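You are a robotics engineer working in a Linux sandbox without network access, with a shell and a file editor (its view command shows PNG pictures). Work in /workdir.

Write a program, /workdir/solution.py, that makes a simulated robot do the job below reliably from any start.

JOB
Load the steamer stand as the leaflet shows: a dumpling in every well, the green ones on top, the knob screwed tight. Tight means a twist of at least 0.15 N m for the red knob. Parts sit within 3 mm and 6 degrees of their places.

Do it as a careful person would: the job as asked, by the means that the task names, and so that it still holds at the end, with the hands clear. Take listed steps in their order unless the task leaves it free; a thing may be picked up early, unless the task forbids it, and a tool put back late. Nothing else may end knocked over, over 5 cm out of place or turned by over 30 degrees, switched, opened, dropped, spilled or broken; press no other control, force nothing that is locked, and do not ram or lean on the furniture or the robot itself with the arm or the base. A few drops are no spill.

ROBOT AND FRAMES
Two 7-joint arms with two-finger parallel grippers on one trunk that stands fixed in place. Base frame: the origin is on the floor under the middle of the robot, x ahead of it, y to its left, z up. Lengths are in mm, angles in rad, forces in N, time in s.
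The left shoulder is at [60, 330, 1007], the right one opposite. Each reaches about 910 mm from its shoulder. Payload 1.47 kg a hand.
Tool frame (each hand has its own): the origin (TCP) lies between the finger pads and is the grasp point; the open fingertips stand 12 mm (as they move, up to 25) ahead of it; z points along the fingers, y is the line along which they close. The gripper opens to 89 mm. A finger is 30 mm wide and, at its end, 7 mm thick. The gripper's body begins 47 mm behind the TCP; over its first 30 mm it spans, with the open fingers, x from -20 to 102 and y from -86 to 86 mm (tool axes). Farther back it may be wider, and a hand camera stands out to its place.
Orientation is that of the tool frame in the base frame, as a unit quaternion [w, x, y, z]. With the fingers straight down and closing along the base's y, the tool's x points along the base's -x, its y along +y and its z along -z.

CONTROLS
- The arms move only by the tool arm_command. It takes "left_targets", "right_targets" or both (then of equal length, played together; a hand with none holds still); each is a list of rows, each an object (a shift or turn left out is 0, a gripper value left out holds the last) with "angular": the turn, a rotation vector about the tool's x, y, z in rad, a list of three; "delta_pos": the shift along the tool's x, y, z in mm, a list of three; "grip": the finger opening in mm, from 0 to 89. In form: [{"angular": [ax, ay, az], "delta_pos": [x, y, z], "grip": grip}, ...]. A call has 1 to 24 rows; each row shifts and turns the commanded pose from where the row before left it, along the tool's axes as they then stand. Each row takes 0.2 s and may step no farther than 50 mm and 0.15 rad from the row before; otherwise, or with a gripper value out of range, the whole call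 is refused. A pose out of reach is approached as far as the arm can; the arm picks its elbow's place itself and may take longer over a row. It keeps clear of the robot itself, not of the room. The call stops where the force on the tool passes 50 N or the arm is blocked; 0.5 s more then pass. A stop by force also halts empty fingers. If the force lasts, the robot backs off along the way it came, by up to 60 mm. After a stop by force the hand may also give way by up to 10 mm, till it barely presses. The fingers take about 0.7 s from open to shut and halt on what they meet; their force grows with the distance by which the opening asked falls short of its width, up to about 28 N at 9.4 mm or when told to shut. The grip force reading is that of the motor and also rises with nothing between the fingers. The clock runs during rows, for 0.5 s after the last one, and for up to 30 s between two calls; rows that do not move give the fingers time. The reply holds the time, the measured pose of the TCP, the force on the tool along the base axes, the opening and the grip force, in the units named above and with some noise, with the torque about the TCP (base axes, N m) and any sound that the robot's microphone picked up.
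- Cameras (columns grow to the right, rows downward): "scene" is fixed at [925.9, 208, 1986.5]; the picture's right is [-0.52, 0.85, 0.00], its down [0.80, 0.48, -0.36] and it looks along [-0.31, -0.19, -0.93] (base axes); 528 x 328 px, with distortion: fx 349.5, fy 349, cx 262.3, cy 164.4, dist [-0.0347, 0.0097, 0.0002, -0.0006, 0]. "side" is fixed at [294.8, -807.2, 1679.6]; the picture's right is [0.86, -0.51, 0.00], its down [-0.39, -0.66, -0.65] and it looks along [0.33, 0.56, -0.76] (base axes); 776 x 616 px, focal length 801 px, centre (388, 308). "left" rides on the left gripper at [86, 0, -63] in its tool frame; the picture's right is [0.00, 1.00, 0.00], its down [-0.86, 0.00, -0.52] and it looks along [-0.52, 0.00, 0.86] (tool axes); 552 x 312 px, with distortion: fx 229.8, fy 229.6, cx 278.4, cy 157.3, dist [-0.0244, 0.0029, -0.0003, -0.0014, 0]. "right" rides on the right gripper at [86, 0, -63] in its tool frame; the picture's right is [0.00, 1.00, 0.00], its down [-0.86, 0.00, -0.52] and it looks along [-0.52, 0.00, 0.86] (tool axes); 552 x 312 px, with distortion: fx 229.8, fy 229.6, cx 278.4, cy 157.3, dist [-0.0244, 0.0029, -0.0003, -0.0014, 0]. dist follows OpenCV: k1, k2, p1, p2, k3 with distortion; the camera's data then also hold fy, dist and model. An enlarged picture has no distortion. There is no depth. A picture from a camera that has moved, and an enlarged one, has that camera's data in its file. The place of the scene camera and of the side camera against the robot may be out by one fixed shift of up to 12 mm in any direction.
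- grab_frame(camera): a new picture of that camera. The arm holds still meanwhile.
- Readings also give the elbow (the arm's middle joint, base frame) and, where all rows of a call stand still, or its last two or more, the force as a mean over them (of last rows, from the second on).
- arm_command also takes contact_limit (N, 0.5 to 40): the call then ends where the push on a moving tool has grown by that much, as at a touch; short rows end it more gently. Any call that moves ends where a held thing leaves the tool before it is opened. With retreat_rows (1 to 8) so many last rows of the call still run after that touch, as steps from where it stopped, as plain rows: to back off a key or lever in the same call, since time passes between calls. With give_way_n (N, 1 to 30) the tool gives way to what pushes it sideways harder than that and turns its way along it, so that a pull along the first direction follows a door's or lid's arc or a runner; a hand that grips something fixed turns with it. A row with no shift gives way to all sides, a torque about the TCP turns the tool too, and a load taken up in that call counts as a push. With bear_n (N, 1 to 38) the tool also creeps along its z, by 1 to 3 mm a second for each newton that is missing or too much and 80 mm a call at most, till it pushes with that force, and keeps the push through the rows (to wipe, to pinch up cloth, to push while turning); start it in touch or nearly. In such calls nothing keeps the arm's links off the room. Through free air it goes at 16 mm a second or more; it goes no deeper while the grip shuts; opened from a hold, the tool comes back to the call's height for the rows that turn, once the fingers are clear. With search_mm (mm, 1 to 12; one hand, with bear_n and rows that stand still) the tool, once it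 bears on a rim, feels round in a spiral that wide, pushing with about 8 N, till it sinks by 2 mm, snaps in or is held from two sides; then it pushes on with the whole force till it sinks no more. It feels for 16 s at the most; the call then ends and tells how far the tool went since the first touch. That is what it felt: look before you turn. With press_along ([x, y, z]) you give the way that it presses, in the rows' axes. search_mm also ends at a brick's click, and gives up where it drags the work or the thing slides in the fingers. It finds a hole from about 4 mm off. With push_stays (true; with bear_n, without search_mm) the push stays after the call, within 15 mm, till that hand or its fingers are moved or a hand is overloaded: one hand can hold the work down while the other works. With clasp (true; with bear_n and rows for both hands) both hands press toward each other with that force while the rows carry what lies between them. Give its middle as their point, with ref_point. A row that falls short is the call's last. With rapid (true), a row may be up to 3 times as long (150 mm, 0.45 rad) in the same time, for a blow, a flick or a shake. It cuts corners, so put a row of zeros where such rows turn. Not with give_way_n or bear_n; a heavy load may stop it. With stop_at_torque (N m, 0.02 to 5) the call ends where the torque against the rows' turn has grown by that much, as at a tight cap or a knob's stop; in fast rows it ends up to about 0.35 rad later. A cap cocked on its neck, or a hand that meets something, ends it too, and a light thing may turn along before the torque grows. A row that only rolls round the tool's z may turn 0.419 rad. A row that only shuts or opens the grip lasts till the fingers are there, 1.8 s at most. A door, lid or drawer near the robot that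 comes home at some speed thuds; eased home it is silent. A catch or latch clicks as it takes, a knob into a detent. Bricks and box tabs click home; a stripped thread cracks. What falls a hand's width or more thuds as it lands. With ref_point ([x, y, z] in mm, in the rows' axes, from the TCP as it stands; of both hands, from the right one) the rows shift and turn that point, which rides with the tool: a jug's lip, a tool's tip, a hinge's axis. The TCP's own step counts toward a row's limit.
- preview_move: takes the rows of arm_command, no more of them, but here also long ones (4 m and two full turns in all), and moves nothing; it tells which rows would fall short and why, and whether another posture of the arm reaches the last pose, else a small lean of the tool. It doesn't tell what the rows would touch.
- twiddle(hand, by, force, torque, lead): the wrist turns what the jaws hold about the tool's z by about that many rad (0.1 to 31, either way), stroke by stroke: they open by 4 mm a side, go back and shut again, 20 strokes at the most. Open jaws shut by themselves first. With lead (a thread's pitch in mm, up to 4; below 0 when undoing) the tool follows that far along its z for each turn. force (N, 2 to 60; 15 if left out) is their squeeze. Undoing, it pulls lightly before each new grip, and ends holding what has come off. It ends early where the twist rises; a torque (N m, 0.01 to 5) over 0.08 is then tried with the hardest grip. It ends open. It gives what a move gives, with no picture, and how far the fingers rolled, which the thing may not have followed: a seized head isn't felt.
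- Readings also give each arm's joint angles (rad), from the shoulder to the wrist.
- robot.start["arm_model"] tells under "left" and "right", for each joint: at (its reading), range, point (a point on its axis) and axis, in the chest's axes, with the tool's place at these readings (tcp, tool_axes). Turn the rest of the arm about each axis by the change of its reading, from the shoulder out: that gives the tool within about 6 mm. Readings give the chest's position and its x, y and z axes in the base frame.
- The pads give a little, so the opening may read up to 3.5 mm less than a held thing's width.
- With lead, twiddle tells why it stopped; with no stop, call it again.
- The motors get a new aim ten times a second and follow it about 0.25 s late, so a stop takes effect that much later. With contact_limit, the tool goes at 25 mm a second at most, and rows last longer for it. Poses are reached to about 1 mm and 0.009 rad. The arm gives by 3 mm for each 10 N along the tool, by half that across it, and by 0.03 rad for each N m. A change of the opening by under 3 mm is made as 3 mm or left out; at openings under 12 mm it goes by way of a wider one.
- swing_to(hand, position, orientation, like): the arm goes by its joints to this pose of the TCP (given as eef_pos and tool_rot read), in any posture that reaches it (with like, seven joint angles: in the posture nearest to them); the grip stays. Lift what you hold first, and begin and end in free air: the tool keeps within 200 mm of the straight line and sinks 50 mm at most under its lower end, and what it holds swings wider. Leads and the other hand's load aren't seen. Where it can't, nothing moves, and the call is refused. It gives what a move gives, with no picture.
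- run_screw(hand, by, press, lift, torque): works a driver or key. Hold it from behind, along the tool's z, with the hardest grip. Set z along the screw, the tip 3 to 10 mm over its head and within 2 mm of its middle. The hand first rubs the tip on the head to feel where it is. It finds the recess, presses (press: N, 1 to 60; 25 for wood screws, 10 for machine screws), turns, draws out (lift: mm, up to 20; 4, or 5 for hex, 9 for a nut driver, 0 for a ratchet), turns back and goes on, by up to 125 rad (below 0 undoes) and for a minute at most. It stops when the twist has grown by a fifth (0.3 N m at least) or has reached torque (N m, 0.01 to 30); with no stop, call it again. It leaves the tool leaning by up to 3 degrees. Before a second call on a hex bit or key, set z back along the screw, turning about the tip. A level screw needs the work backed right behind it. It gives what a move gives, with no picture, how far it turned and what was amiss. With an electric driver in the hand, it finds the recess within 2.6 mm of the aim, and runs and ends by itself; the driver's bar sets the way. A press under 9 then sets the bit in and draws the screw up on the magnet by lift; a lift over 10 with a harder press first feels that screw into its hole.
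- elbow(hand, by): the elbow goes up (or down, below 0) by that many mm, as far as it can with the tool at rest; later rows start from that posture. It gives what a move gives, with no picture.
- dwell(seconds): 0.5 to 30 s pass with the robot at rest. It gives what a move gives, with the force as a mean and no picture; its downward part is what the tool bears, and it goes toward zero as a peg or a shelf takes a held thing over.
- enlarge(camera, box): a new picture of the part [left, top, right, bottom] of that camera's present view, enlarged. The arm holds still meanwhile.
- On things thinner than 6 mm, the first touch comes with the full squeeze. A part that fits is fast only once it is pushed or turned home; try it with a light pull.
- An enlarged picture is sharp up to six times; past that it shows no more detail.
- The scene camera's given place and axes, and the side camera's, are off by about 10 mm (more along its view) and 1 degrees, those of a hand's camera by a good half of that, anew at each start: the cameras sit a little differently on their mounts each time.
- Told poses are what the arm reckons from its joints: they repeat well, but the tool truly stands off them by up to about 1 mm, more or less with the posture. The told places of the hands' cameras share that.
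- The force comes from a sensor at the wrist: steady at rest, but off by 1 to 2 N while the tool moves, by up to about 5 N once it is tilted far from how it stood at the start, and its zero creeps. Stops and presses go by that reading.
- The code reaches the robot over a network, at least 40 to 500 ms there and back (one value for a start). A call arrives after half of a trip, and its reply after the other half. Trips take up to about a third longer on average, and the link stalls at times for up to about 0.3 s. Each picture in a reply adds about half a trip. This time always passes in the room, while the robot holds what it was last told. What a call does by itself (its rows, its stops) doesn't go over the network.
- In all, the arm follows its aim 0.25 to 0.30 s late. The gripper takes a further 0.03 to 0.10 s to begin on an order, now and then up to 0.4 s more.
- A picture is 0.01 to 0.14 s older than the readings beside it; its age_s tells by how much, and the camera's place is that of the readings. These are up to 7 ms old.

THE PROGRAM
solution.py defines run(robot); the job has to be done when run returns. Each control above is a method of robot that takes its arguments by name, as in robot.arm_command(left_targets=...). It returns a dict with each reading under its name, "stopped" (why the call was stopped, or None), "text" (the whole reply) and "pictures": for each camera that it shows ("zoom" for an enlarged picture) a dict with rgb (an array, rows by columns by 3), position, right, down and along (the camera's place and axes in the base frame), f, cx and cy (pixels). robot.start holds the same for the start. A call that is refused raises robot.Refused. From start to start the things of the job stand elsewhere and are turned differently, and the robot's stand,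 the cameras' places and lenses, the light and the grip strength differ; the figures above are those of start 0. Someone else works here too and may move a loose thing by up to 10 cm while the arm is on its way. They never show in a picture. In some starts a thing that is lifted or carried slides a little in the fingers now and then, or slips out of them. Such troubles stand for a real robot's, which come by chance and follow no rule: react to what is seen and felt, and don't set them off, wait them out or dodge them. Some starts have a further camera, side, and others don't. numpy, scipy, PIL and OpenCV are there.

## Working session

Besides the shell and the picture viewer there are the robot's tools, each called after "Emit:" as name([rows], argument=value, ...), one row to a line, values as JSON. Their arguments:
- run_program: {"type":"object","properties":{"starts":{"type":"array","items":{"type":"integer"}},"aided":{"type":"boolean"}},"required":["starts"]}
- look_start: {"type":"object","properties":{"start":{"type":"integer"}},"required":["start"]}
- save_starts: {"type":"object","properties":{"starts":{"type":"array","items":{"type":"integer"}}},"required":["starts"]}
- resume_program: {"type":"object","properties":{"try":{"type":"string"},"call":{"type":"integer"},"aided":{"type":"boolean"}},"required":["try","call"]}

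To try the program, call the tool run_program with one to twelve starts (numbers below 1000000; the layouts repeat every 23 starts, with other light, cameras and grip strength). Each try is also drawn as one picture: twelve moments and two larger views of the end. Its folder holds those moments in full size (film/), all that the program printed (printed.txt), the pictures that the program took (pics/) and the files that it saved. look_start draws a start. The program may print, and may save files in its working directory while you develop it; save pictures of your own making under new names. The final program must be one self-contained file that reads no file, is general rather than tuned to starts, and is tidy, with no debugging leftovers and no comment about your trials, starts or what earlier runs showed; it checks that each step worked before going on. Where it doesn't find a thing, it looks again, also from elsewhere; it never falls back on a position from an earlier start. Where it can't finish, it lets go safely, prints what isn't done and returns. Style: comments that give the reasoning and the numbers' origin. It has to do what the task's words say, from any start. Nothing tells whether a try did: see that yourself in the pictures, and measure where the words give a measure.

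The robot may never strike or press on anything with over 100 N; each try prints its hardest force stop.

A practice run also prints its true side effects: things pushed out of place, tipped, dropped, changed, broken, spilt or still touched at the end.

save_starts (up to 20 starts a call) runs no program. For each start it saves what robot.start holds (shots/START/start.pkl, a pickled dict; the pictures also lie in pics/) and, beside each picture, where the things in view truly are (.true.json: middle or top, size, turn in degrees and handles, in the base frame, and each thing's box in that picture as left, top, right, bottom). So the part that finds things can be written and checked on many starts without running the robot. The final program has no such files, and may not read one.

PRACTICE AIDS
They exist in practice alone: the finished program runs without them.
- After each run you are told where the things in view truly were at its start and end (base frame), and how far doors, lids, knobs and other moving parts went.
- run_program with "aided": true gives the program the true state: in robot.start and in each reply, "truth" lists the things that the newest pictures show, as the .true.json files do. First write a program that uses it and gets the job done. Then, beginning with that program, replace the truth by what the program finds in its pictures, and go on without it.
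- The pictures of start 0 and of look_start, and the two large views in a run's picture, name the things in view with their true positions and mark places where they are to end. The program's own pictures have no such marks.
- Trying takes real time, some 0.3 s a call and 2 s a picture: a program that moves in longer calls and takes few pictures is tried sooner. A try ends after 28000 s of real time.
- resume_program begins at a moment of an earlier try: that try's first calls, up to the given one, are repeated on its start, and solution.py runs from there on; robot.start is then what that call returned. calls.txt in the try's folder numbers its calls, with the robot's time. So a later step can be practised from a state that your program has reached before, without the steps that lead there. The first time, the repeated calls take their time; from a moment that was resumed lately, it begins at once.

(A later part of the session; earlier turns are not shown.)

```bash
cd /workdir && ls -la . src dev && cat src/a_basics.py src/b_arm.py
```

```text
.:
total 60
drwxr-xr-x  9 agent agent  4096 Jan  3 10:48 .
drwxr-xr-x 22 root  root   4096 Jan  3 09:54 ..
drwxr-xr-x  2 agent agent  4096 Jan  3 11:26 dev
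drwxr-xr-x  2 agent agent  4096 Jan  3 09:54 pics
drwxr-xr-x 27 agent agent  4096 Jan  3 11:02 runs
drwxr-xr-x 25 agent agent  4096 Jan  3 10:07 shots
-rw-r--r--  1 agent agent 19217 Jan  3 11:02 solution.py
drwxr-xr-x  2 agent agent  4096 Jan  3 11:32 src
drwxr-xr-x  3 agent agent  4096 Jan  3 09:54 start0
drwxr-xr-x  2 agent agent  4096 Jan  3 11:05 tmp
-rw-r--r--  1 agent agent   856 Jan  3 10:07 tools_montage.py

dev:
total 132
drwxr-xr-x 2 agent agent 4096 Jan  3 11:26 .
drwxr-xr-x 9 agent agent 4096 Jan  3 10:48 ..
-rw-r--r-- 1 agent agent 2954 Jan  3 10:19 ba.py
-rw-r--r-- 1 agent agent 3745 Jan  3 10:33 base.py
-rw-r--r-- 1 agent agent 2173 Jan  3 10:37 c1.py
-rw-r--r-- 1 agent agent 4764 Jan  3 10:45 c2.py
-rw-r--r-- 1 agent agent 2536 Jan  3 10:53 col.py
-rw-r--r-- 1 agent agent 1193 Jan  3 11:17 d1.py
-rw-r--r-- 1 agent agent  502 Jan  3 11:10 d2.py
-rw-r--r-- 1 agent agent  619 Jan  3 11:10 d3.py
-rw-r--r-- 1 agent agent 1422 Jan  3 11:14 d4.py
-rw-r--r-- 1 agent agent  997 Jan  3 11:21 d5.py
-rw-r--r-- 1 agent agent  899 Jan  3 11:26 d6.py
-rw-r--r-- 1 agent agent  862 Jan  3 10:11 e1.py
-rw-r--r-- 1 agent agent  673 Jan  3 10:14 e2.py
-rw-r--r-- 1 agent agent 1626 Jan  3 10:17 e3.py
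-rw-r--r-- 1 agent agent  279 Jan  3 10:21 e4.py
-rw-r--r-- 1 agent agent  933 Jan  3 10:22 e5.py
-rw-r--r-- 1 agent agent 3071 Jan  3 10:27 e6.py
-rw-r--r-- 1 agent agent 1479 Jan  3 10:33 e7.py
-rw-r--r-- 1 agent agent  822 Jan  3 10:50 e8.py
-rw-r--r-- 1 agent agent  937 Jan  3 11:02 e9.py
-rw-r--r-- 1 agent agent 1455 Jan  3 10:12 g1.py
-rw-r--r-- 1 agent agent  629 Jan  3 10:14 kin.py
-rw-r--r-- 1 agent agent  808 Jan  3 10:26 lay.py
-rw-r--r-- 1 agent agent 2168 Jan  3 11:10 lib.py
-rw-r--r-- 1 agent agent 2781 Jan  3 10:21 pl.py
-rw-r--r-- 1 agent agent 2514 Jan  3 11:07 prof.py
-rw-r--r-- 1 agent agent 1083 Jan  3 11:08 prof2.py
-rw-r--r-- 1 agent agent 1512 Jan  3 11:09 prof3.py
-rw-r--r-- 1 agent agent  422 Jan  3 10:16 show.py
-rw-r--r-- 1 agent agent  184 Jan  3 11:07 v0.py

src:
total 72
drwxr-xr-x 2 agent agent  4096 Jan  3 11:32 .
drwxr-xr-x 9 agent agent  4096 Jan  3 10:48 ..
-rw-r--r-- 1 agent agent  3027 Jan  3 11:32 a_basics.py
-rw-r--r-- 1 agent agent  7300 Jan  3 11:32 b_arm.py
-rw-r--r-- 1 agent agent 10295 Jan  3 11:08 c_camera.py
-rw-r--r-- 1 agent agent 11633 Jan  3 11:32 d_shapes.py
-rw-r--r-- 1 agent agent 12927 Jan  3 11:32 e_scene.py
-rw-r--r-- 1 agent agent  9219 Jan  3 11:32 f_plan.py
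"""Load the steamer stand as the leaflet shows and screw its knob tight.

Leaflet: short spacer, plate, 4 wheat dumplings, long spacer, plate, 4 wheat dumplings, long spacer,
plate, 4 green dumplings, short spacer, knob.  The tiers stand well above well.

Everything is found with the two hand cameras.  Lengths are in mm and in the base frame unless a name
or a comment says otherwise.
"""
import math
from dataclasses import dataclass, replace
from functools import cached_property

import cv2
import numpy as np
from scipy import ndimage
from scipy.optimize import least_squares
from scipy.spatial import cKDTree
from scipy.spatial.transform import Rotation
import pickle, time, traceback  #DBG
np.set_printoptions(precision=2, suppress=True, linewidth=200)  #DBG
LOG = []  #DBG
def dbg(*a): print(*a)  #DBG

# ----------------------------------------------------------------------------------------------
# Sizes, measured by triangulation in enlarged hand-camera pictures
# ----------------------------------------------------------------------------------------------
CLOTH_Z = 759.0        # the table's top
BOARD_Z = 769.0        # the long wooden board on it
ROD_TOP = BOARD_Z + 169.0      # the stand's rod, threaded at the top
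HUB = 7.5              # a plate's thickness at its hub, where it lies between two spacers

UP = np.array([0.0, 0.0, 1.0])
DOWN = np.diag([-1.0, 1.0, -1.0])            # fingers straight down, camera towards -x


class Trouble(Exception):
    """A step went wrong in a way that a fresh look and another attempt may mend."""


class Lost(Trouble):
    """Something is not where it was last seen."""


def turn(axis, degrees):
    """Rotation matrix (or a stack of them) about an axis."""
    return Rotation.from_rotvec(np.multiply.outer(np.radians(degrees), np.asarray(axis, float))).as_matrix()


def unit(v):
    v = np.asarray(v, float)
    return v / np.maximum(np.linalg.norm(v, axis=-1, keepdims=True), 1e-9)


def heading(degrees):
    a = np.radians(degrees)
    return np.stack([np.cos(a), np.sin(a), np.zeros_like(a)], -1)


def bearing(v):
    return np.degrees(np.arctan2(v[..., 1], v[..., 0]))


def wrap(degrees, period=360.0):
    return (degrees + period / 2) % period - period / 2


def tilt_of(axis):
    return np.degrees(np.arccos(np.clip(np.asarray(axis)[..., 2], -1, 1)))


def swing(axis):
    """The shortest rotation that takes the vertical to this axis."""
    axis = np.asarray(axis, float)
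    pivot = unit(np.cross(UP, axis) + [1e-7, 0, 0])
    return Rotation.from_rotvec(pivot * np.radians(tilt_of(axis))[..., None]).as_matrix()


def attitude(yaw, pitch=0.0):
    """Tool orientation.  The camera stands towards yaw + 180; with pitch > 0 its side goes down."""
    return turn(UP, yaw) @ DOWN @ turn((0, -1, 0), pitch)


def apply(R, v):
    """R @ v for stacks of matrices and vectors."""
    return (R @ np.asarray(v, float)[..., None])[..., 0]


def ring(radius, count, start=0.0):
    return radius * heading(start + np.arange(count) * 360.0 / count)


# ----------------------------------------------------------------------------------------------
# The gripper's shape (tool frame) and the arms' motion
# ----------------------------------------------------------------------------------------------
def fingertip(gap):
    """Tool z of the fingertips: they swing on 55 mm links, from 25 at the most to 12 when wide open."""
    return math.sqrt(55.0 ** 2 - (gap / 2 - 9.3) ** 2) - 30.0


def finger_boxes(gap):
    """Both fingers with their links, as rows of x, y and z limits."""
    y, z = gap / 2, fingertip(gap)
    one = [(-16, 16, y, y + 6.5, z - 41, z),           # pad and blade
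           (-9, 9, y + 6.5, y + 14, z - 50, z - 8),    # backing
           (-14, 14, y, y + 19, z - 70, z - 39),       # knuckle
           (-8, 8, y, y + 35, -80, z - 50),            # outer link
           (-8, 8, y, y + 52, -85, z - 60)]
    return np.array(one + [(a, b, -d, -c, e, f) for a, b, c, d, e, f in one], float)


def corners(boxes):
    return np.stack([boxes[..., [i, 2 + j, 4 + k]] for i in (0, 1) for j in (0, 1) for k in (0, 1)], -2)


BODY_BOXES = np.array([(-23, 23, -53, 53, -77, -47), (-31, 31, -53, 53, -110, -77),
                       (-39, 39, -55, 50, -200, -110), (-48, 48, -48, 48, -300, -190),
                       (-57, -33, -19, 19, -125, -82),                                   # counterweight
                       (76, 104, -22, 22, -100, -63), (90, 114, -22, 22, -102, -75),     # camera
                       (38, 80, -9, 9, -132, -95)], float)                               # its bracket


class Arm:
    """One arm.  Rows shift the commanded pose, so that pose is tracked here in p and R."""

    # From arm_model: joint 6 lies 247 mm behind the TCP and 76 mm aside, at most 649 mm from the shoulder.
    WRIST_BACK, WRIST_ASIDE, STRETCH = 247.0, 76.0, 649.0

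    def __init__(self, robot, name):
        self.robot, self.name = robot, name
        self.side = 1 if name == "left" else -1
        self.shoulder = np.array(robot.start["chest position"]) + robot.start["arm_model"][name]["point"][0]
        self.read(robot.start)
        self.p, self.R = self.at, self.at_R
        self.opening = 89.0
        self.held = None       # the part in the fingers, in the tool frame
        self.camera = Camera(self)

    def read(self, reply):
        get = lambda key: reply[f"{self.name}_{key}"]
        w, x, y, z = get("tool_rot")
        self.at, self.at_R = np.array(get("eef_pos"), float), Rotation.from_quat([x, y, z, w]).as_matrix()
        self.force, self.torque = np.array(get("wrist_force"), float), np.array(get("ft_torque"), float)
        self.gap, self.squeeze = get("finger_gap"), get("grasp_force")
        self.joints, self.elbow = np.array(get("joint angles")), np.array(get("elbow"))
        self.clock = reply["clock"]  #DBG
        return reply

    # ---- what the arm can do ----
    def wrist(self, p, R):
        """Joint 6's place with the arm at its longest, for one pose or a stack of them."""
        z = R[..., 2]
        foot = p - self.WRIST_BACK * z
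        to_shoulder = self.shoulder - foot
        return foot + self.WRIST_ASIDE * unit(to_shoulder - (to_shoulder * z).sum(-1, keepdims=True) * z)

    def slack(self, p, R):
        """How much of the arm's length is left over."""
        return self.STRETCH - np.linalg.norm(self.wrist(p, R) - self.shoulder, axis=-1)

    def tucked(self, p, R):
        """These places, drawn in towards the shoulder where they are out of reach."""
        for _ in range(3):
            p = p + unit((self.shoulder - p) * [1, 1, 0]) * np.maximum(3 - self.slack(p, R), 0)[..., None]
        return p

    def clear_of_trunk(self, wrist):
        return (wrist[..., 0] > 230) & (np.linalg.norm(wrist - self.shoulder, axis=-1) > 270)

    def twist(self, p, R):
        """The tool's roll in degrees, 0..360.  Joint 7 ends at 0 and 360, where the camera faces the shoulder."""
        level = np.swapaxes(swing(-R[..., 2]), -1, -2) @ R
        return (bearing(-level[..., 0]) - bearing(p - self.shoulder)) % 360

    def roll_room(self, p, R):
        """Degrees left before joint 7's end, reckoned both from above and along the tool."""
        to_shoulder = apply(np.swapaxes(R, -1, -2), self.shoulder - p)
        return np.minimum(abs(wrap(self.twist(p, R))), abs(bearing(to_shoulder)))

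    def present_twist(self):
        """The commanded twist, on the side of joint 7's end where the joint really is."""
        by_joint = 180 + self.side * math.degrees(self.joints[6])
        return by_joint + wrap(self.twist(self.p, self.R) - by_joint)

    def sweep(self, start, twist, p, R):
        """Poses from start (a pose with this twist) to p, R, rolling the way round that joint 7 allows."""
        p0, R0 = start
        lean0, lean1 = (Rotation.from_matrix(swing(-r[:, 2])).as_rotvec() for r in (R0, R))
        roll = self.twist(p, R) - twist
        count = math.ceil(max(np.linalg.norm(p - p0) / 22, abs(roll) / 4, np.linalg.norm(lean1 - lean0) / 0.07, 1))
        t = np.arange(1, count + 1) / count
        ps = p0 + np.outer(t, p - p0)
        yaws = twist + roll * t + bearing(ps - self.shoulder)
        return ps, Rotation.from_rotvec(lean0 + np.outer(t, lean1 - lean0)).as_matrix() @ attitude(yaws)

    # ---- moving ----
    def send(self, rows, **options):
        """Play rows, 24 to a call.  Returns why they were cut short, or None."""
        for i in range(0, len(rows), 24):
            reply = self.read(self.robot.arm_command(**{self.name + "_targets": rows[i:i + 24]}, **options))
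            if reply["stopped"] or "out of reach" in reply["text"]:
                dbg('   !!', self.name, reply["stopped"], [l for l in reply["text"].split('\n') if 'out of reach' in l], self.at, self.joints)  #DBG
                self.p, self.R = self.at, self.at_R
                return reply["stopped"] or "out of reach"
        return None

    def follow(self, ps, Rs, step=49.0, rest=0, grip=None, **options):
        """Run through these poses in rows of at most `step` mm and 0.149 rad, then `rest` still rows."""
        ps, Rs = np.array([self.p, *ps]), Rotation.from_matrix([self.R, *Rs])
        turns = (Rs[:-1].inv() * Rs[1:]).as_rotvec()
        cost = np.maximum(np.linalg.norm(np.diff(ps, axis=0), axis=1) / step, np.linalg.norm(turns, axis=1) / 0.149)
        along = np.r_[0, np.cumsum(cost + 1e-9)]
        rows = []
        for t in np.linspace(0, along[-1], math.ceil(along[-1]) + 1)[1:]:
            i = min(np.searchsorted(along, t), len(cost)) - 1
            part = (t - along[i]) / (along[i + 1] - along[i])
            p, R = ps[i] + part * (ps[i + 1] - ps[i]), (Rs[i] * Rotation.from_rotvec(part * turns[i])).as_matrix()
            rows.append({"delta_pos": (self.R.T @ (p - self.p)).tolist(),
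                         "angular": Rotation.from_matrix(self.R.T @ R).as_rotvec().tolist()})
            self.p, self.R = p, R
        if grip is not None:
            rows[0]["grip"] = self.opening = float(grip)
        return self.send(rows + [{}] * rest, **options)

    def line(self, p, R=None, **options):
        return self.follow([p], [self.R if R is None else R], **options)

    def grip(self, opening):
        self.opening = float(opening)
        return self.send([{"grip": self.opening}])
```

```bash
cd /workdir && cat src/c_camera.py src/d_shapes.py
```

```text
# ----------------------------------------------------------------------------------------------
# Hand cameras
# ----------------------------------------------------------------------------------------------
CAMERA_LEAN = 31.14    # degrees by which a hand camera looks towards its fingers
CAMERA_AXES = turn((0, -1, 0), CAMERA_LEAN) @ turn(UP, 90)      # right, down and along in the tool frame
TONE_WEIGHTS = np.float32([2, 2, 1])       # hue tells more of an edge than brightness does


class View:
    """An enlarged (hence undistorted) picture and the true pose of the camera that took it."""

    def __init__(self, picture, camera, gap):
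        self.picture, self.camera, self.gap = picture, camera, gap
        self.rgb = cv2.GaussianBlur(picture["rgb"].astype(np.float32), (0, 0), 0.7)
        self.f = picture["f"]
        self.centre = np.array([picture["cx"], picture["cy"]]) - 0.5        # in array indices
        self.size = np.array(self.rgb.shape[1::-1])
        told = np.column_stack([picture["right"], picture["down"], picture["along"]])
        self.tool_R = Rotation.from_matrix(told @ CAMERA_AXES.T).as_matrix()
        self.tool_p = np.array(picture["position"]) - self.tool_R @ camera.told_place
        self.mount(camera.place, camera.axes)

    def mount(self, place, axes):
        self.C, self.A = self.tool_p + self.tool_R @ place, self.tool_R @ axes

    def project(self, points):
        d = (points - self.C) @ self.A
        return self.centre + self.f * d[..., :2] / np.maximum(d[..., 2:], 1.0)

    def rays(self, uv):
        d = (np.asarray(uv, float) - self.centre) / self.f
        return np.concatenate([d, np.ones_like(d[..., :1])], -1) @ self.A.T

    def at_height(self, uv, z):
        d = self.rays(uv)
        return self.C + d * (z - self.C[2]) / np.minimum(d[..., 2:], -1e-3)

    def scale(self, point):
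        """Pixels per mm at this point."""
        return self.f / np.maximum((point - self.C) @ self.A[:, 2], 1.0)

    def holds(self, uv, border=0.0):
        return ((uv >= border) & (uv <= self.size - 1 - border)).all(-1)

    def shows(self, uv, border=3.0):
        """Which of these pixels lie in the picture and clear of the fingers."""
        return self.holds(uv, border) & (sample(self.fingers, uv) < 0.5)

    @cached_property
    def fingers(self):
        mask = np.zeros(self.rgb.shape[:2], np.float32)
        for box in finger_boxes(self.gap + self.camera.pad_give) + [-2, 2, -0.5, 0.5, 0, 0.5]:
            uv = self.project(self.tool_p + corners(box) @ self.tool_R.T)
            cv2.fillConvexPoly(mask, cv2.convexHull(np.clip(uv, -3e4, 3e4).astype(np.int32)), 1)
        return mask

    @cached_property
    def raw_tone(self):
        red, green, blue = np.moveaxis(np.log(self.rgb + 4), -1, 0)
        return np.dstack([red - green, blue - green, green])

    @cached_property
    def tone(self):
        """Log of red/green, of blue/green and of green, each less the board's: free of cast and exposure."""
        return self.raw_tone - self.camera.tint.astype(np.float32)

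    @cached_property
    def contrast(self):
        """Change of tone across two pixels."""
        steps = [cv2.Sobel(self.raw_tone, -1, *d, scale=0.25) * TONE_WEIGHTS for d in ((1, 0), (0, 1))]
        return np.sqrt((np.square(steps)).sum((0, 3)))


def sample(image, uv):
    """Bilinear values of an image at pixel places of any shape."""
    flat = uv.reshape(-1, 2).astype(np.float32)
    padded = np.pad(flat, ((0, 256 - len(flat) % 256), (0, 0))).reshape(-1, 256, 2)       # remap wants a picture
    values = cv2.remap(image, padded, None, cv2.INTER_LINEAR, borderMode=cv2.BORDER_REPLICATE)
    return values.reshape(-1, *image.shape[2:])[:len(flat)].reshape(uv.shape[:-1] + image.shape[2:])


def peak_place(values, places, width):
    """Sub-sample place of the highest peak in each row, from the peak's upper half."""
    top = values.argmax(-1)[..., None]
    weight = np.clip(values - 0.5 * values.max(-1, keepdims=True), 0, None)
    weight = weight * (abs(np.arange(values.shape[-1]) - top) <= width) + 1e-9
    return (weight * places).sum(-1) / weight.sum(-1)


class Camera:
    """A hand camera.  It sits some 6 mm and 0.6 degrees off its told pose, far too much for threading
    a part onto the rod, so its true pose is worked out from the outlines of the fingers."""

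    WIDTH, HEIGHT = 552, 312
    pad_give = 1.5

    def __init__(self, arm):
        self.arm = arm
        self.lens = arm.robot.start["pictures"][arm.name]
        self.told_place = np.array([86.2, 0.0, -63.3])
        self.place, self.axes = self.told_place, CAMERA_AXES
        self.tint = np.array([0.3, -0.3, 4.4])      # the board's tone, until it has been measured

    def shoot(self, box):
        box = np.clip(np.round(box), 0, [self.WIDTH, self.HEIGHT] * 2).astype(int).tolist()
        picture = self.arm.robot.enlarge(camera=self.arm.name, box=box)["pictures"]["zoom"]
        view = View(picture, self, self.arm.gap)
        view.n = sum(1 for e in LOG if e[0] == 'pic'); LOG.append(('pic', dict(hand=self.arm.name, gap=self.arm.gap, told=self.told_place, place=self.place, axes=self.axes, tint=self.tint, clock=self.arm.clock, joints=self.arm.joints, at=self.arm.at, aim=self.arm.p, by=traceback.extract_stack(limit=4)[0].name + '/' + traceback.extract_stack(limit=3)[0].name + '/' + traceback.extract_stack(limit=2)[0].name)))  #DBG
        return view

    def shoot_at(self, point, radius):
        """A picture of all within `radius` of a point."""
        d = (self.arm.at_R.T @ (point - self.arm.at) - self.place) @ self.axes
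        middle = np.array([self.lens["cx"], self.lens["cy"]]) + self.lens["f"] * d[:2] / d[2]
        half = np.clip(self.lens["f"] * radius * np.linalg.norm(d) / d[2] ** 2, 24, 155)
        middle = np.clip(middle, half, np.array([self.WIDTH, self.HEIGHT]) - half)
        return self.shoot(np.r_[middle - half, middle + half])

    def pose_for(self, point, distance, yaw, slant):
        """Tool pose that looks at a point from this far, `slant` degrees off the vertical."""
        R = attitude(yaw, np.asarray(slant) - CAMERA_LEAN)
        return point - distance * apply(R, self.axes[:, 2]) - apply(R, self.place), R

    @staticmethod
    def finger_edges(shut, side):
        """Points on one finger's outline (tool frame), the edges' directions and their outward sides."""
        edges = [((15, 2.6, 0), (15, 5.2, 0), (0, 0, 1), 5),                           # tip
                 ((17.4, 5.95, -4), (17.4, 5.95, -12 if shut else -9), (0, 1, 0), 8)]  # blade
        if shut:
            edges += [((9.1, 12.85, -15), (9.1, 12.85, -36), (0, 1, 0), 20)]           # backing
        else:
            edges += [((10, 0, 0), (-10, 0, 0), (0, -1, 0), 12),                       # pad's end
                      ((-14.5, 0, -5), (-14.5, 0, -28), (0, -1, 0), 20)]               # pad's far side
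        origin = np.array([0, 0, 23.15] if shut else [0, 44.43, 10.97])
        rows = [(origin + point, np.subtract(b, a), out) for a, b, out, n in edges for point in np.linspace(a, b, n)]
        return np.swapaxes(np.array(rows) * [1, side, 1], 0, 1)

    def calibrate(self):
        """Fit the camera's pose to the open and the shut fingers.  False if they don't stand out here."""
        arm = self.arm
        arm.grip(0)
        shut = self.shoot([200, 170, 356, 270])
        self.told_place = shut.tool_R.T @ (shut.picture["position"] - arm.at)
        arm.grip(89)
        views = [(shut, True, -1), (shut, True, 1),
                 (self.shoot([60, 180, 230, 312]), False, -1), (self.shoot([326, 180, 496, 312]), False, 1)]
        return self.fit_fingers(views)

    def fit_fingers(self, views):
        def pixels(view, points, x):
            d = (points - x[..., None, :3]) @ Rotation.from_rotvec(x.reshape(-1, 6)[0, 3:]).as_matrix() @ CAMERA_AXES
            return view.centre + view.f * d[..., :2] / d[..., 2:]

        def outline(view, edges, x):
            points, along, out = edges
            uv = pixels(view, points, x)
            normal = unit((pixels(view, points + 0.01 * along, x) - uv)[:, ::-1] * [1, -1])
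            return uv, normal * np.sign(((pixels(view, points + 0.1 * out, x) - uv) * normal).sum(1))[:, None]

        views = [(view, view.rgb.mean(2), self.finger_edges(shut, side)) for view, shut, side in views]
        # First the shift alone, on a grid: the fingers are darker than whatever lies behind them.
        x = np.r_[self.told_place, 0, 0, 0]
        grid = x + np.pad(np.mgrid[-18:19:1.2, -18:19:1.2, -18:19:1.2].reshape(3, -1).T, ((0, 0), (0, 3)))
        score = 0
        for view, grey, edges in views:
            normal, uv, dim = outline(view, edges, x)[1][::2], pixels(view, edges[0][::2], grid), np.log(grey + 15)
            score = score + np.clip(sample(dim, uv + 6 * normal) - sample(dim, uv - 6 * normal), 0, 0.5).sum(1)
        x = grid[score.argmax()]
        # Then all six degrees of freedom, on edges sought ever closer to the model's.
        for reach in (12, 12, 8, 5, 4):
            found = []
            for view, grey, edges in views:
                uv, normal = outline(view, edges, x)
                t = np.arange(-reach, reach + 0.1, 0.25)
                profile = sample(grey, uv[:, None] + t[:, None] * normal[:, None])
                rise = profile[:, 4:] - profile[:, :-4]
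                offset = peak_place(rise / (profile[:, :-4] + 30) if reach > 5 else rise, t[2:-2], 9)
                good = (rise.max(1) > 4) & view.holds(uv, 8)
                found.append((view, edges[0][good], (uv + offset[:, None] * normal)[good], normal[good]))
            if min(len(points) for _, points, _, _ in found) < 12:
                return False
            fit = least_squares(lambda x: np.concatenate([((pixels(v, P, x) - uv) * n).sum(1) for v, P, uv, n in found]),
                                x, loss="soft_l1", f_scale=0.3, x_scale=[1, 1, 1, 0.01, 0.01, 0.01])
            x = fit.x
        self.place, self.axes = x[:3], Rotation.from_rotvec(x[3:]).as_matrix() @ CAMERA_AXES
        dbg('calib', self.arm.name, x[:3] - self.told_place, np.degrees(x[3:]), (abs(fit.fun) < 0.8).sum(), len(fit.fun), self.told_place)  #DBG
        return (abs(fit.fun) < 0.8).sum() >= 100        # of 156 points


# ----------------------------------------------------------------------------------------------
# The parts, and how their outlines are fitted to pictures
# ----------------------------------------------------------------------------------------------
# Colours, as tests on View.tone: a is redness, b blueness and l lightness, all 0 for the board.
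def is_wheat(a, b, l):
    return (a > -0.27) & (a < -0.09) & (a + b > -0.10) & (a + b < 0.08) & (l > -0.7)


def is_green(a, b, l):
    return (a < -0.33) & (a + b < -0.40)


def is_brass(a, b, l):
    return (b < -0.42) & (a > -0.22) & (a < 0.45)


def is_black(a, b, l):
    return (l < -0.05) & (b > 0.19) & (a < -0.12) & (a + b > -0.03) | (l < -1.2) & (a + b > -0.2) & (a < 0.3)


def is_red(a, b, l):
    return (a > 0.40) & (b < 0.30 + 0.15 * a)


def is_steel(a, b, l):
    return (a < -0.13) & (b > 0.15) & (a + b > -0.07) & (l > -0.2)


def is_cloth(a, b, l):
    return (a < -0.10) & (a > -0.40) & (a + b < -0.06)


def is_wood(a, b, l):
    return (a > -0.13) & (a < 0.22) & (abs(b) < 0.30)


def lathe(profile, spacing=6.0):
    """Points about this far apart on the surface that a profile sweeps round the z axis."""
    steps = [np.linspace(a, b, math.ceil(math.dist(a, b) / spacing), endpoint=False) for a, b in zip(profile, profile[1:])]
    return np.concatenate([ring(r, max(round(2 * math.pi * r / spacing), 1)) + UP * h
                           for r, h in [*np.concatenate(steps), profile[-1]]])


@dataclass(eq=False)
class Kind:
    """A part of round section.  Each piece is a convex profile of (radius, height) pairs."""
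    name: str
    pieces: list
    colour: object = None
    trust: tuple = (0.25, -0.25)       # what a mm of its colour, and of another, counts towards being inside

    def __post_init__(self):
        self.radius, self.height = np.concatenate(self.pieces).max(0)
        self.rings = [np.concatenate([ring(r, 48) + UP * (h - self.height / 2) for r, h in piece])
                      for piece in self.pieces]
        self.shell = np.concatenate([lathe([(0, piece[0][1]), *piece, (0, piece[-1][1])])
                                     for piece in self.pieces]) - UP * self.height / 2


BUN = [[(12, 0), (15.9, 2.5), (18.9, 8.9), (18.6, 16), (14.8, 23.4), (8.4, 28), (0, 29)]]
WHEAT, GREEN = Kind("wheat dumpling", BUN, is_wheat, (0.04, -0.08)), Kind("green dumpling", BUN, is_green)
SHORT = Kind("short spacer", [[(10, 0), (10, 22)]], is_black, (0.15, 0.0))      # their sides mirror the board
LONG = Kind("long spacer", [[(10, 0), (10, 38)]], is_brass, (0.15, 0.0))
KNOB = Kind("knob", [[(10.4, 0), (10.4, 17)], [(15.7, 17), (15.7, 28.5), (14.4, 30)]], is_red)
PLATE = Kind("plate", [[(73, 17)]], is_steel)      # the rim alone: the wall below it mirrors the table
FOOT = Kind("stand", [[(63.5, 5), (0, 12)]], is_steel)
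ROD = Kind("rod", [[(4, 0), (4, 28.7), (2.8, 30)]])                    # its top 30 mm
WELLS = ring(43, 4) + UP * (4 - PLATE.height / 2)                      # their floors, from a plate's centre
VENTS = np.array([well + ring(8, 6, bearing(well)) for well in WELLS])  # six dark holes in each
PLATE.shell = np.concatenate([lathe([(71, 0), (73.5, 17), (70, 17), (69, 5)]), lathe([(11, HUB), (6, HUB)]),
                              *(well + UP * PLATE.height / 2 + ring(21, 22) + UP * 4 for well in WELLS)]) - UP * PLATE.height / 2
FOOT.shell = np.concatenate([lathe([(64, 5), (10, 12)], 8), lathe([(4.2, 12), (4.2, 169)], 5)]) - UP * FOOT.height / 2


@dataclass(eq=False)
class Thing:
    kind: Kind
    centre: np.ndarray         # half way up its axis
    frame: np.ndarray          # z is its axis
    match: float = 0.0         # the share of its outline that the pictures bore out
    sure: bool = False         # whether it is known which way up it lies

    @property
    def axis(self):
        return self.frame[:, 2]

    def place(self, points):
        return self.centre + points @ self.frame.T

    def carried(self, p, R):
        """Where it is in the base frame, if it is given in a frame of this pose."""
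        return replace(self, centre=p + R @ self.centre, frame=R @ self.frame)

    def seen_from(self, p, R):
        return self.carried(-R.T @ p, R.T)

    def moved(self, x, match=0.0):
        """Shifted by x[:3] and turned by the rotation vector x[3:]."""
        return replace(self, centre=self.centre + x[:3], frame=Rotation.from_rotvec(x[3:]).as_matrix() @ self.frame, match=match)

    def bottom(self):
        return self.place(self.kind.shell)[:, 2].min()


def standing(kind, point, floor, yaw=0.0):
    return Thing(kind, np.r_[point[:2], floor + kind.height / 2], turn(UP, yaw))


def outline(view, thing, count=72):
    """Visible points on a thing's silhouette: in space, in the picture, and their outward normals."""
    hulls, rows = [], []
    for rings in thing.kind.rings:
        points = thing.place(rings)
        uv = view.project(points)
        order = cv2.convexHull(uv.astype(np.float32), returnPoints=False)[:, 0]
        hulls.append(np.c_[points, uv][np.r_[order, order[0]]])
    loops = list(hulls)
    facing = unit(view.C - thing.centre) @ thing.axis
    if thing.kind in (SHORT, LONG, ROD) and abs(facing) > 0.65:      # a flat end's rim stands out all round
        end = slice(-48, None) if facing > 0 else slice(0, 48)
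        order = cv2.convexHull(uv[end].astype(np.float32), returnPoints=False)[:, 0]
        loops.append(np.c_[points, uv][end][np.r_[order, order[0]]])
    for hull in loops:
        steps = np.diff(hull, axis=0)
        along = np.r_[0, np.cumsum(np.hypot(steps[:, 3], steps[:, 4]) + 1e-6)]
        t = (np.arange(count) + 0.5) / count * along[-1]
        i = np.searchsorted(along, t) - 1
        row = np.c_[hull[i] + steps[i] * ((t - along[i]) / np.diff(along)[i])[:, None], unit(steps[i][:, [4, 3]] * [1, -1])]
        for other in hulls if len(hulls) > 1 else []:
            if other is not hull:
                contour = other[:, 3:].astype(np.float32)
                row = row[[cv2.pointPolygonTest(contour, tuple(uv), True) < -1 for uv in row[:, 3:5]]]
        rows.append(row)
    rows = np.concatenate(rows)
    rows = rows[view.shows(rows[:, 3:5])]
    return rows[:, :3], rows[:, 3:5], rows[:, 5:]


def seek_edges(view, kind, uv, normal, scale, reach):
    """Along each normal, the likeliest edge within `reach` mm: its offset in mm and its strength, 0..1."""
    t = np.arange(-math.ceil(reach * scale) - 3, math.ceil(reach * scale) + 3.1, 0.5)
    lines = uv[:, None] + t[:, None] * normal[:, None]
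    aside = normal[:, None, ::-1] * [1, -1]
    tone = sum(sample(view.tone, lines + k * aside) for k in (-1, 0, 1)) / 3
    step = np.linalg.norm((tone[:, 4:] - tone[:, :-4]) * TONE_WEIGHTS, axis=-1)
    strength, t = step / (step + 0.15), t[2:-2]
    score = strength - 0.1 * abs(t) / (reach * scale) - 9 * (abs(t) > reach * scale)
    if kind.colour:
        inside = kind.colour(*np.moveaxis(tone[:, 2:-2], -1, 0))
        score += np.cumsum(np.where(inside, *kind.trust), 1) * 0.5 / scale
    if kind is WHEAT:      # it is as pale as flour and cloth, but smooth: its edge is the first from inside
        score[:, 7:] -= np.maximum.accumulate(strength, 1)[:, :-7]
    best = score.argmax(1)
    near = abs(np.arange(len(t)) - best[:, None]) <= 4
    # Halfway up a step is found in plain intensities; logarithms would pull it towards the dark side.
    plain = sample(view.rgb, lines)
    rise = np.linalg.norm(plain[:, 3:-1] - plain[:, 1:-3], axis=-1)
    return peak_place(rise * near, t, 4) / scale, (strength * near).max(1)


def fit_outline(views, guess, slack, reaches=(6, 4, 2, 1.2), tolerance=0.6, axes=np.eye(3)):
    """Move and tilt a thing until its silhouettes lie on the pictures' edges.

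    `slack` says how far it may plausibly be from the guess: mm along the three axes, then degrees of tilt."""
    thing = replace(guess, match=0.0)
    firmness = np.eye(6) / math.radians(slack[3]) ** 2
    firmness[:3, :3] = axes / np.square(slack[:3]) @ axes.T
    for reach in reaches:
        rows, offsets, weights = [], [], []
        for view in views:
            points, uv, normal = outline(view, thing)
            if len(uv) >= 12:
                scale = float(view.scale(thing.centre))
                offset, strength = seek_edges(view, thing.kind, uv, normal, scale, reach)
                out = np.c_[normal, -((uv - view.centre) * normal).sum(1) / view.f] @ view.A.T
                out *= (view.scale(points) / scale)[:, None]
                rows.append(np.c_[out, np.cross(points - thing.centre, out)])
                offsets.append(offset)
                weights.append(np.clip((strength - 0.2) / 0.2, 0, 1))
        if not rows:
            return thing
        rows, offsets, weights = map(np.concatenate, (rows, offsets, weights))
        strayed = np.r_[thing.centre - guess.centre, np.cross(guess.axis, thing.axis)]
        x = np.zeros(6)
        for spread in np.maximum(reach * np.array([1, 0.5, 0.3, 0.2, 0.2]), 0.3):
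            w = weights / (1 + ((offsets - rows @ x) / spread) ** 2) ** 2       # edge points err by about 1 mm
            x = np.linalg.solve(rows.T @ (w[:, None] * rows) + firmness + np.diag([0, 0, 0, 3, 3, 3]),
                                rows.T @ (w * offsets) - firmness @ strayed)
        thing = thing.moved(x, (weights / (1 + ((offsets - rows @ x) / tolerance) ** 4)).mean())
    return thing


def dark_spots(view, scale):
    """Centres of the spots that are of a vent's size (2.4 mm) and darker than all round them."""
    grey = view.rgb.mean(2)
    around = cv2.morphologyEx(grey, cv2.MORPH_CLOSE, disc(2.5 * scale))
    dark = 1 - grey / (around + 1)
    count, labels, stats, _ = cv2.connectedComponentsWithStats((dark > 0.2).astype(np.uint8))
    size, area = stats[:, 2:4].max(1) / scale, stats[:, 4] / scale ** 2
    keep = np.nonzero((area > 0.5) & (size < 5) & (np.arange(count) > 0))[0]
    return np.reshape(ndimage.center_of_mass(dark - 0.15, labels, keep), (-1, 2))[:, ::-1]


def fit_vents(views, guess, slack, reach=12.0):
    """Fit a plate's pose to its vents, sought within `reach` mm of the guess.  Its match is their count.

    `slack`: mm along x, y and z, degrees of tilt and of yaw."""
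    pairs = []
    for view in views:
        spots = dark_spots(view, float(view.scale(guess.centre)))
        for vents in VENTS if len(spots) >= 4 else []:
            uv, scale = view.project(guess.place(vents)), view.scale(guess.place(vents[0]))
            shifts = (spots[:, None] - uv).reshape(-1, 2)
            shifts = shifts[np.linalg.norm(shifts, axis=1) < reach * scale]
            if len(shifts):
                miss, nearest = cKDTree(spots).query(uv + shifts[:, None])
                best = np.minimum(miss, 2 * scale).sum(1).argmin()
                hit = miss[best] < 2 * scale
                if hit.sum() >= 4:          # a hexagon that is off by one side shares two corners only
                    pairs.append((view, vents[hit], spots[nearest[best, hit]], scale))
    if not pairs:
        return replace(guess, match=0)
    firmness = 1 / np.r_[slack[:3], np.radians([slack[3], slack[3], slack[4]])]
    errors = lambda x: np.concatenate([(v.project(guess.moved(x).place(P)) - uv) / s for v, P, uv, s in pairs])
    x = least_squares(lambda x: np.r_[errors(x).ravel(), 0.3 * firmness * x], np.zeros(6), loss="soft_l1",
                      f_scale=0.3, x_scale=[1, 1, 1, 0.02, 0.02, 0.02]).x
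    return guess.moved(x, (np.linalg.norm(errors(x), axis=1) < 1.2).sum())


def disc(radius):
    return cv2.getStructuringElement(cv2.MORPH_ELLIPSE, (2 * max(round(radius), 1) + 1,) * 2)
```

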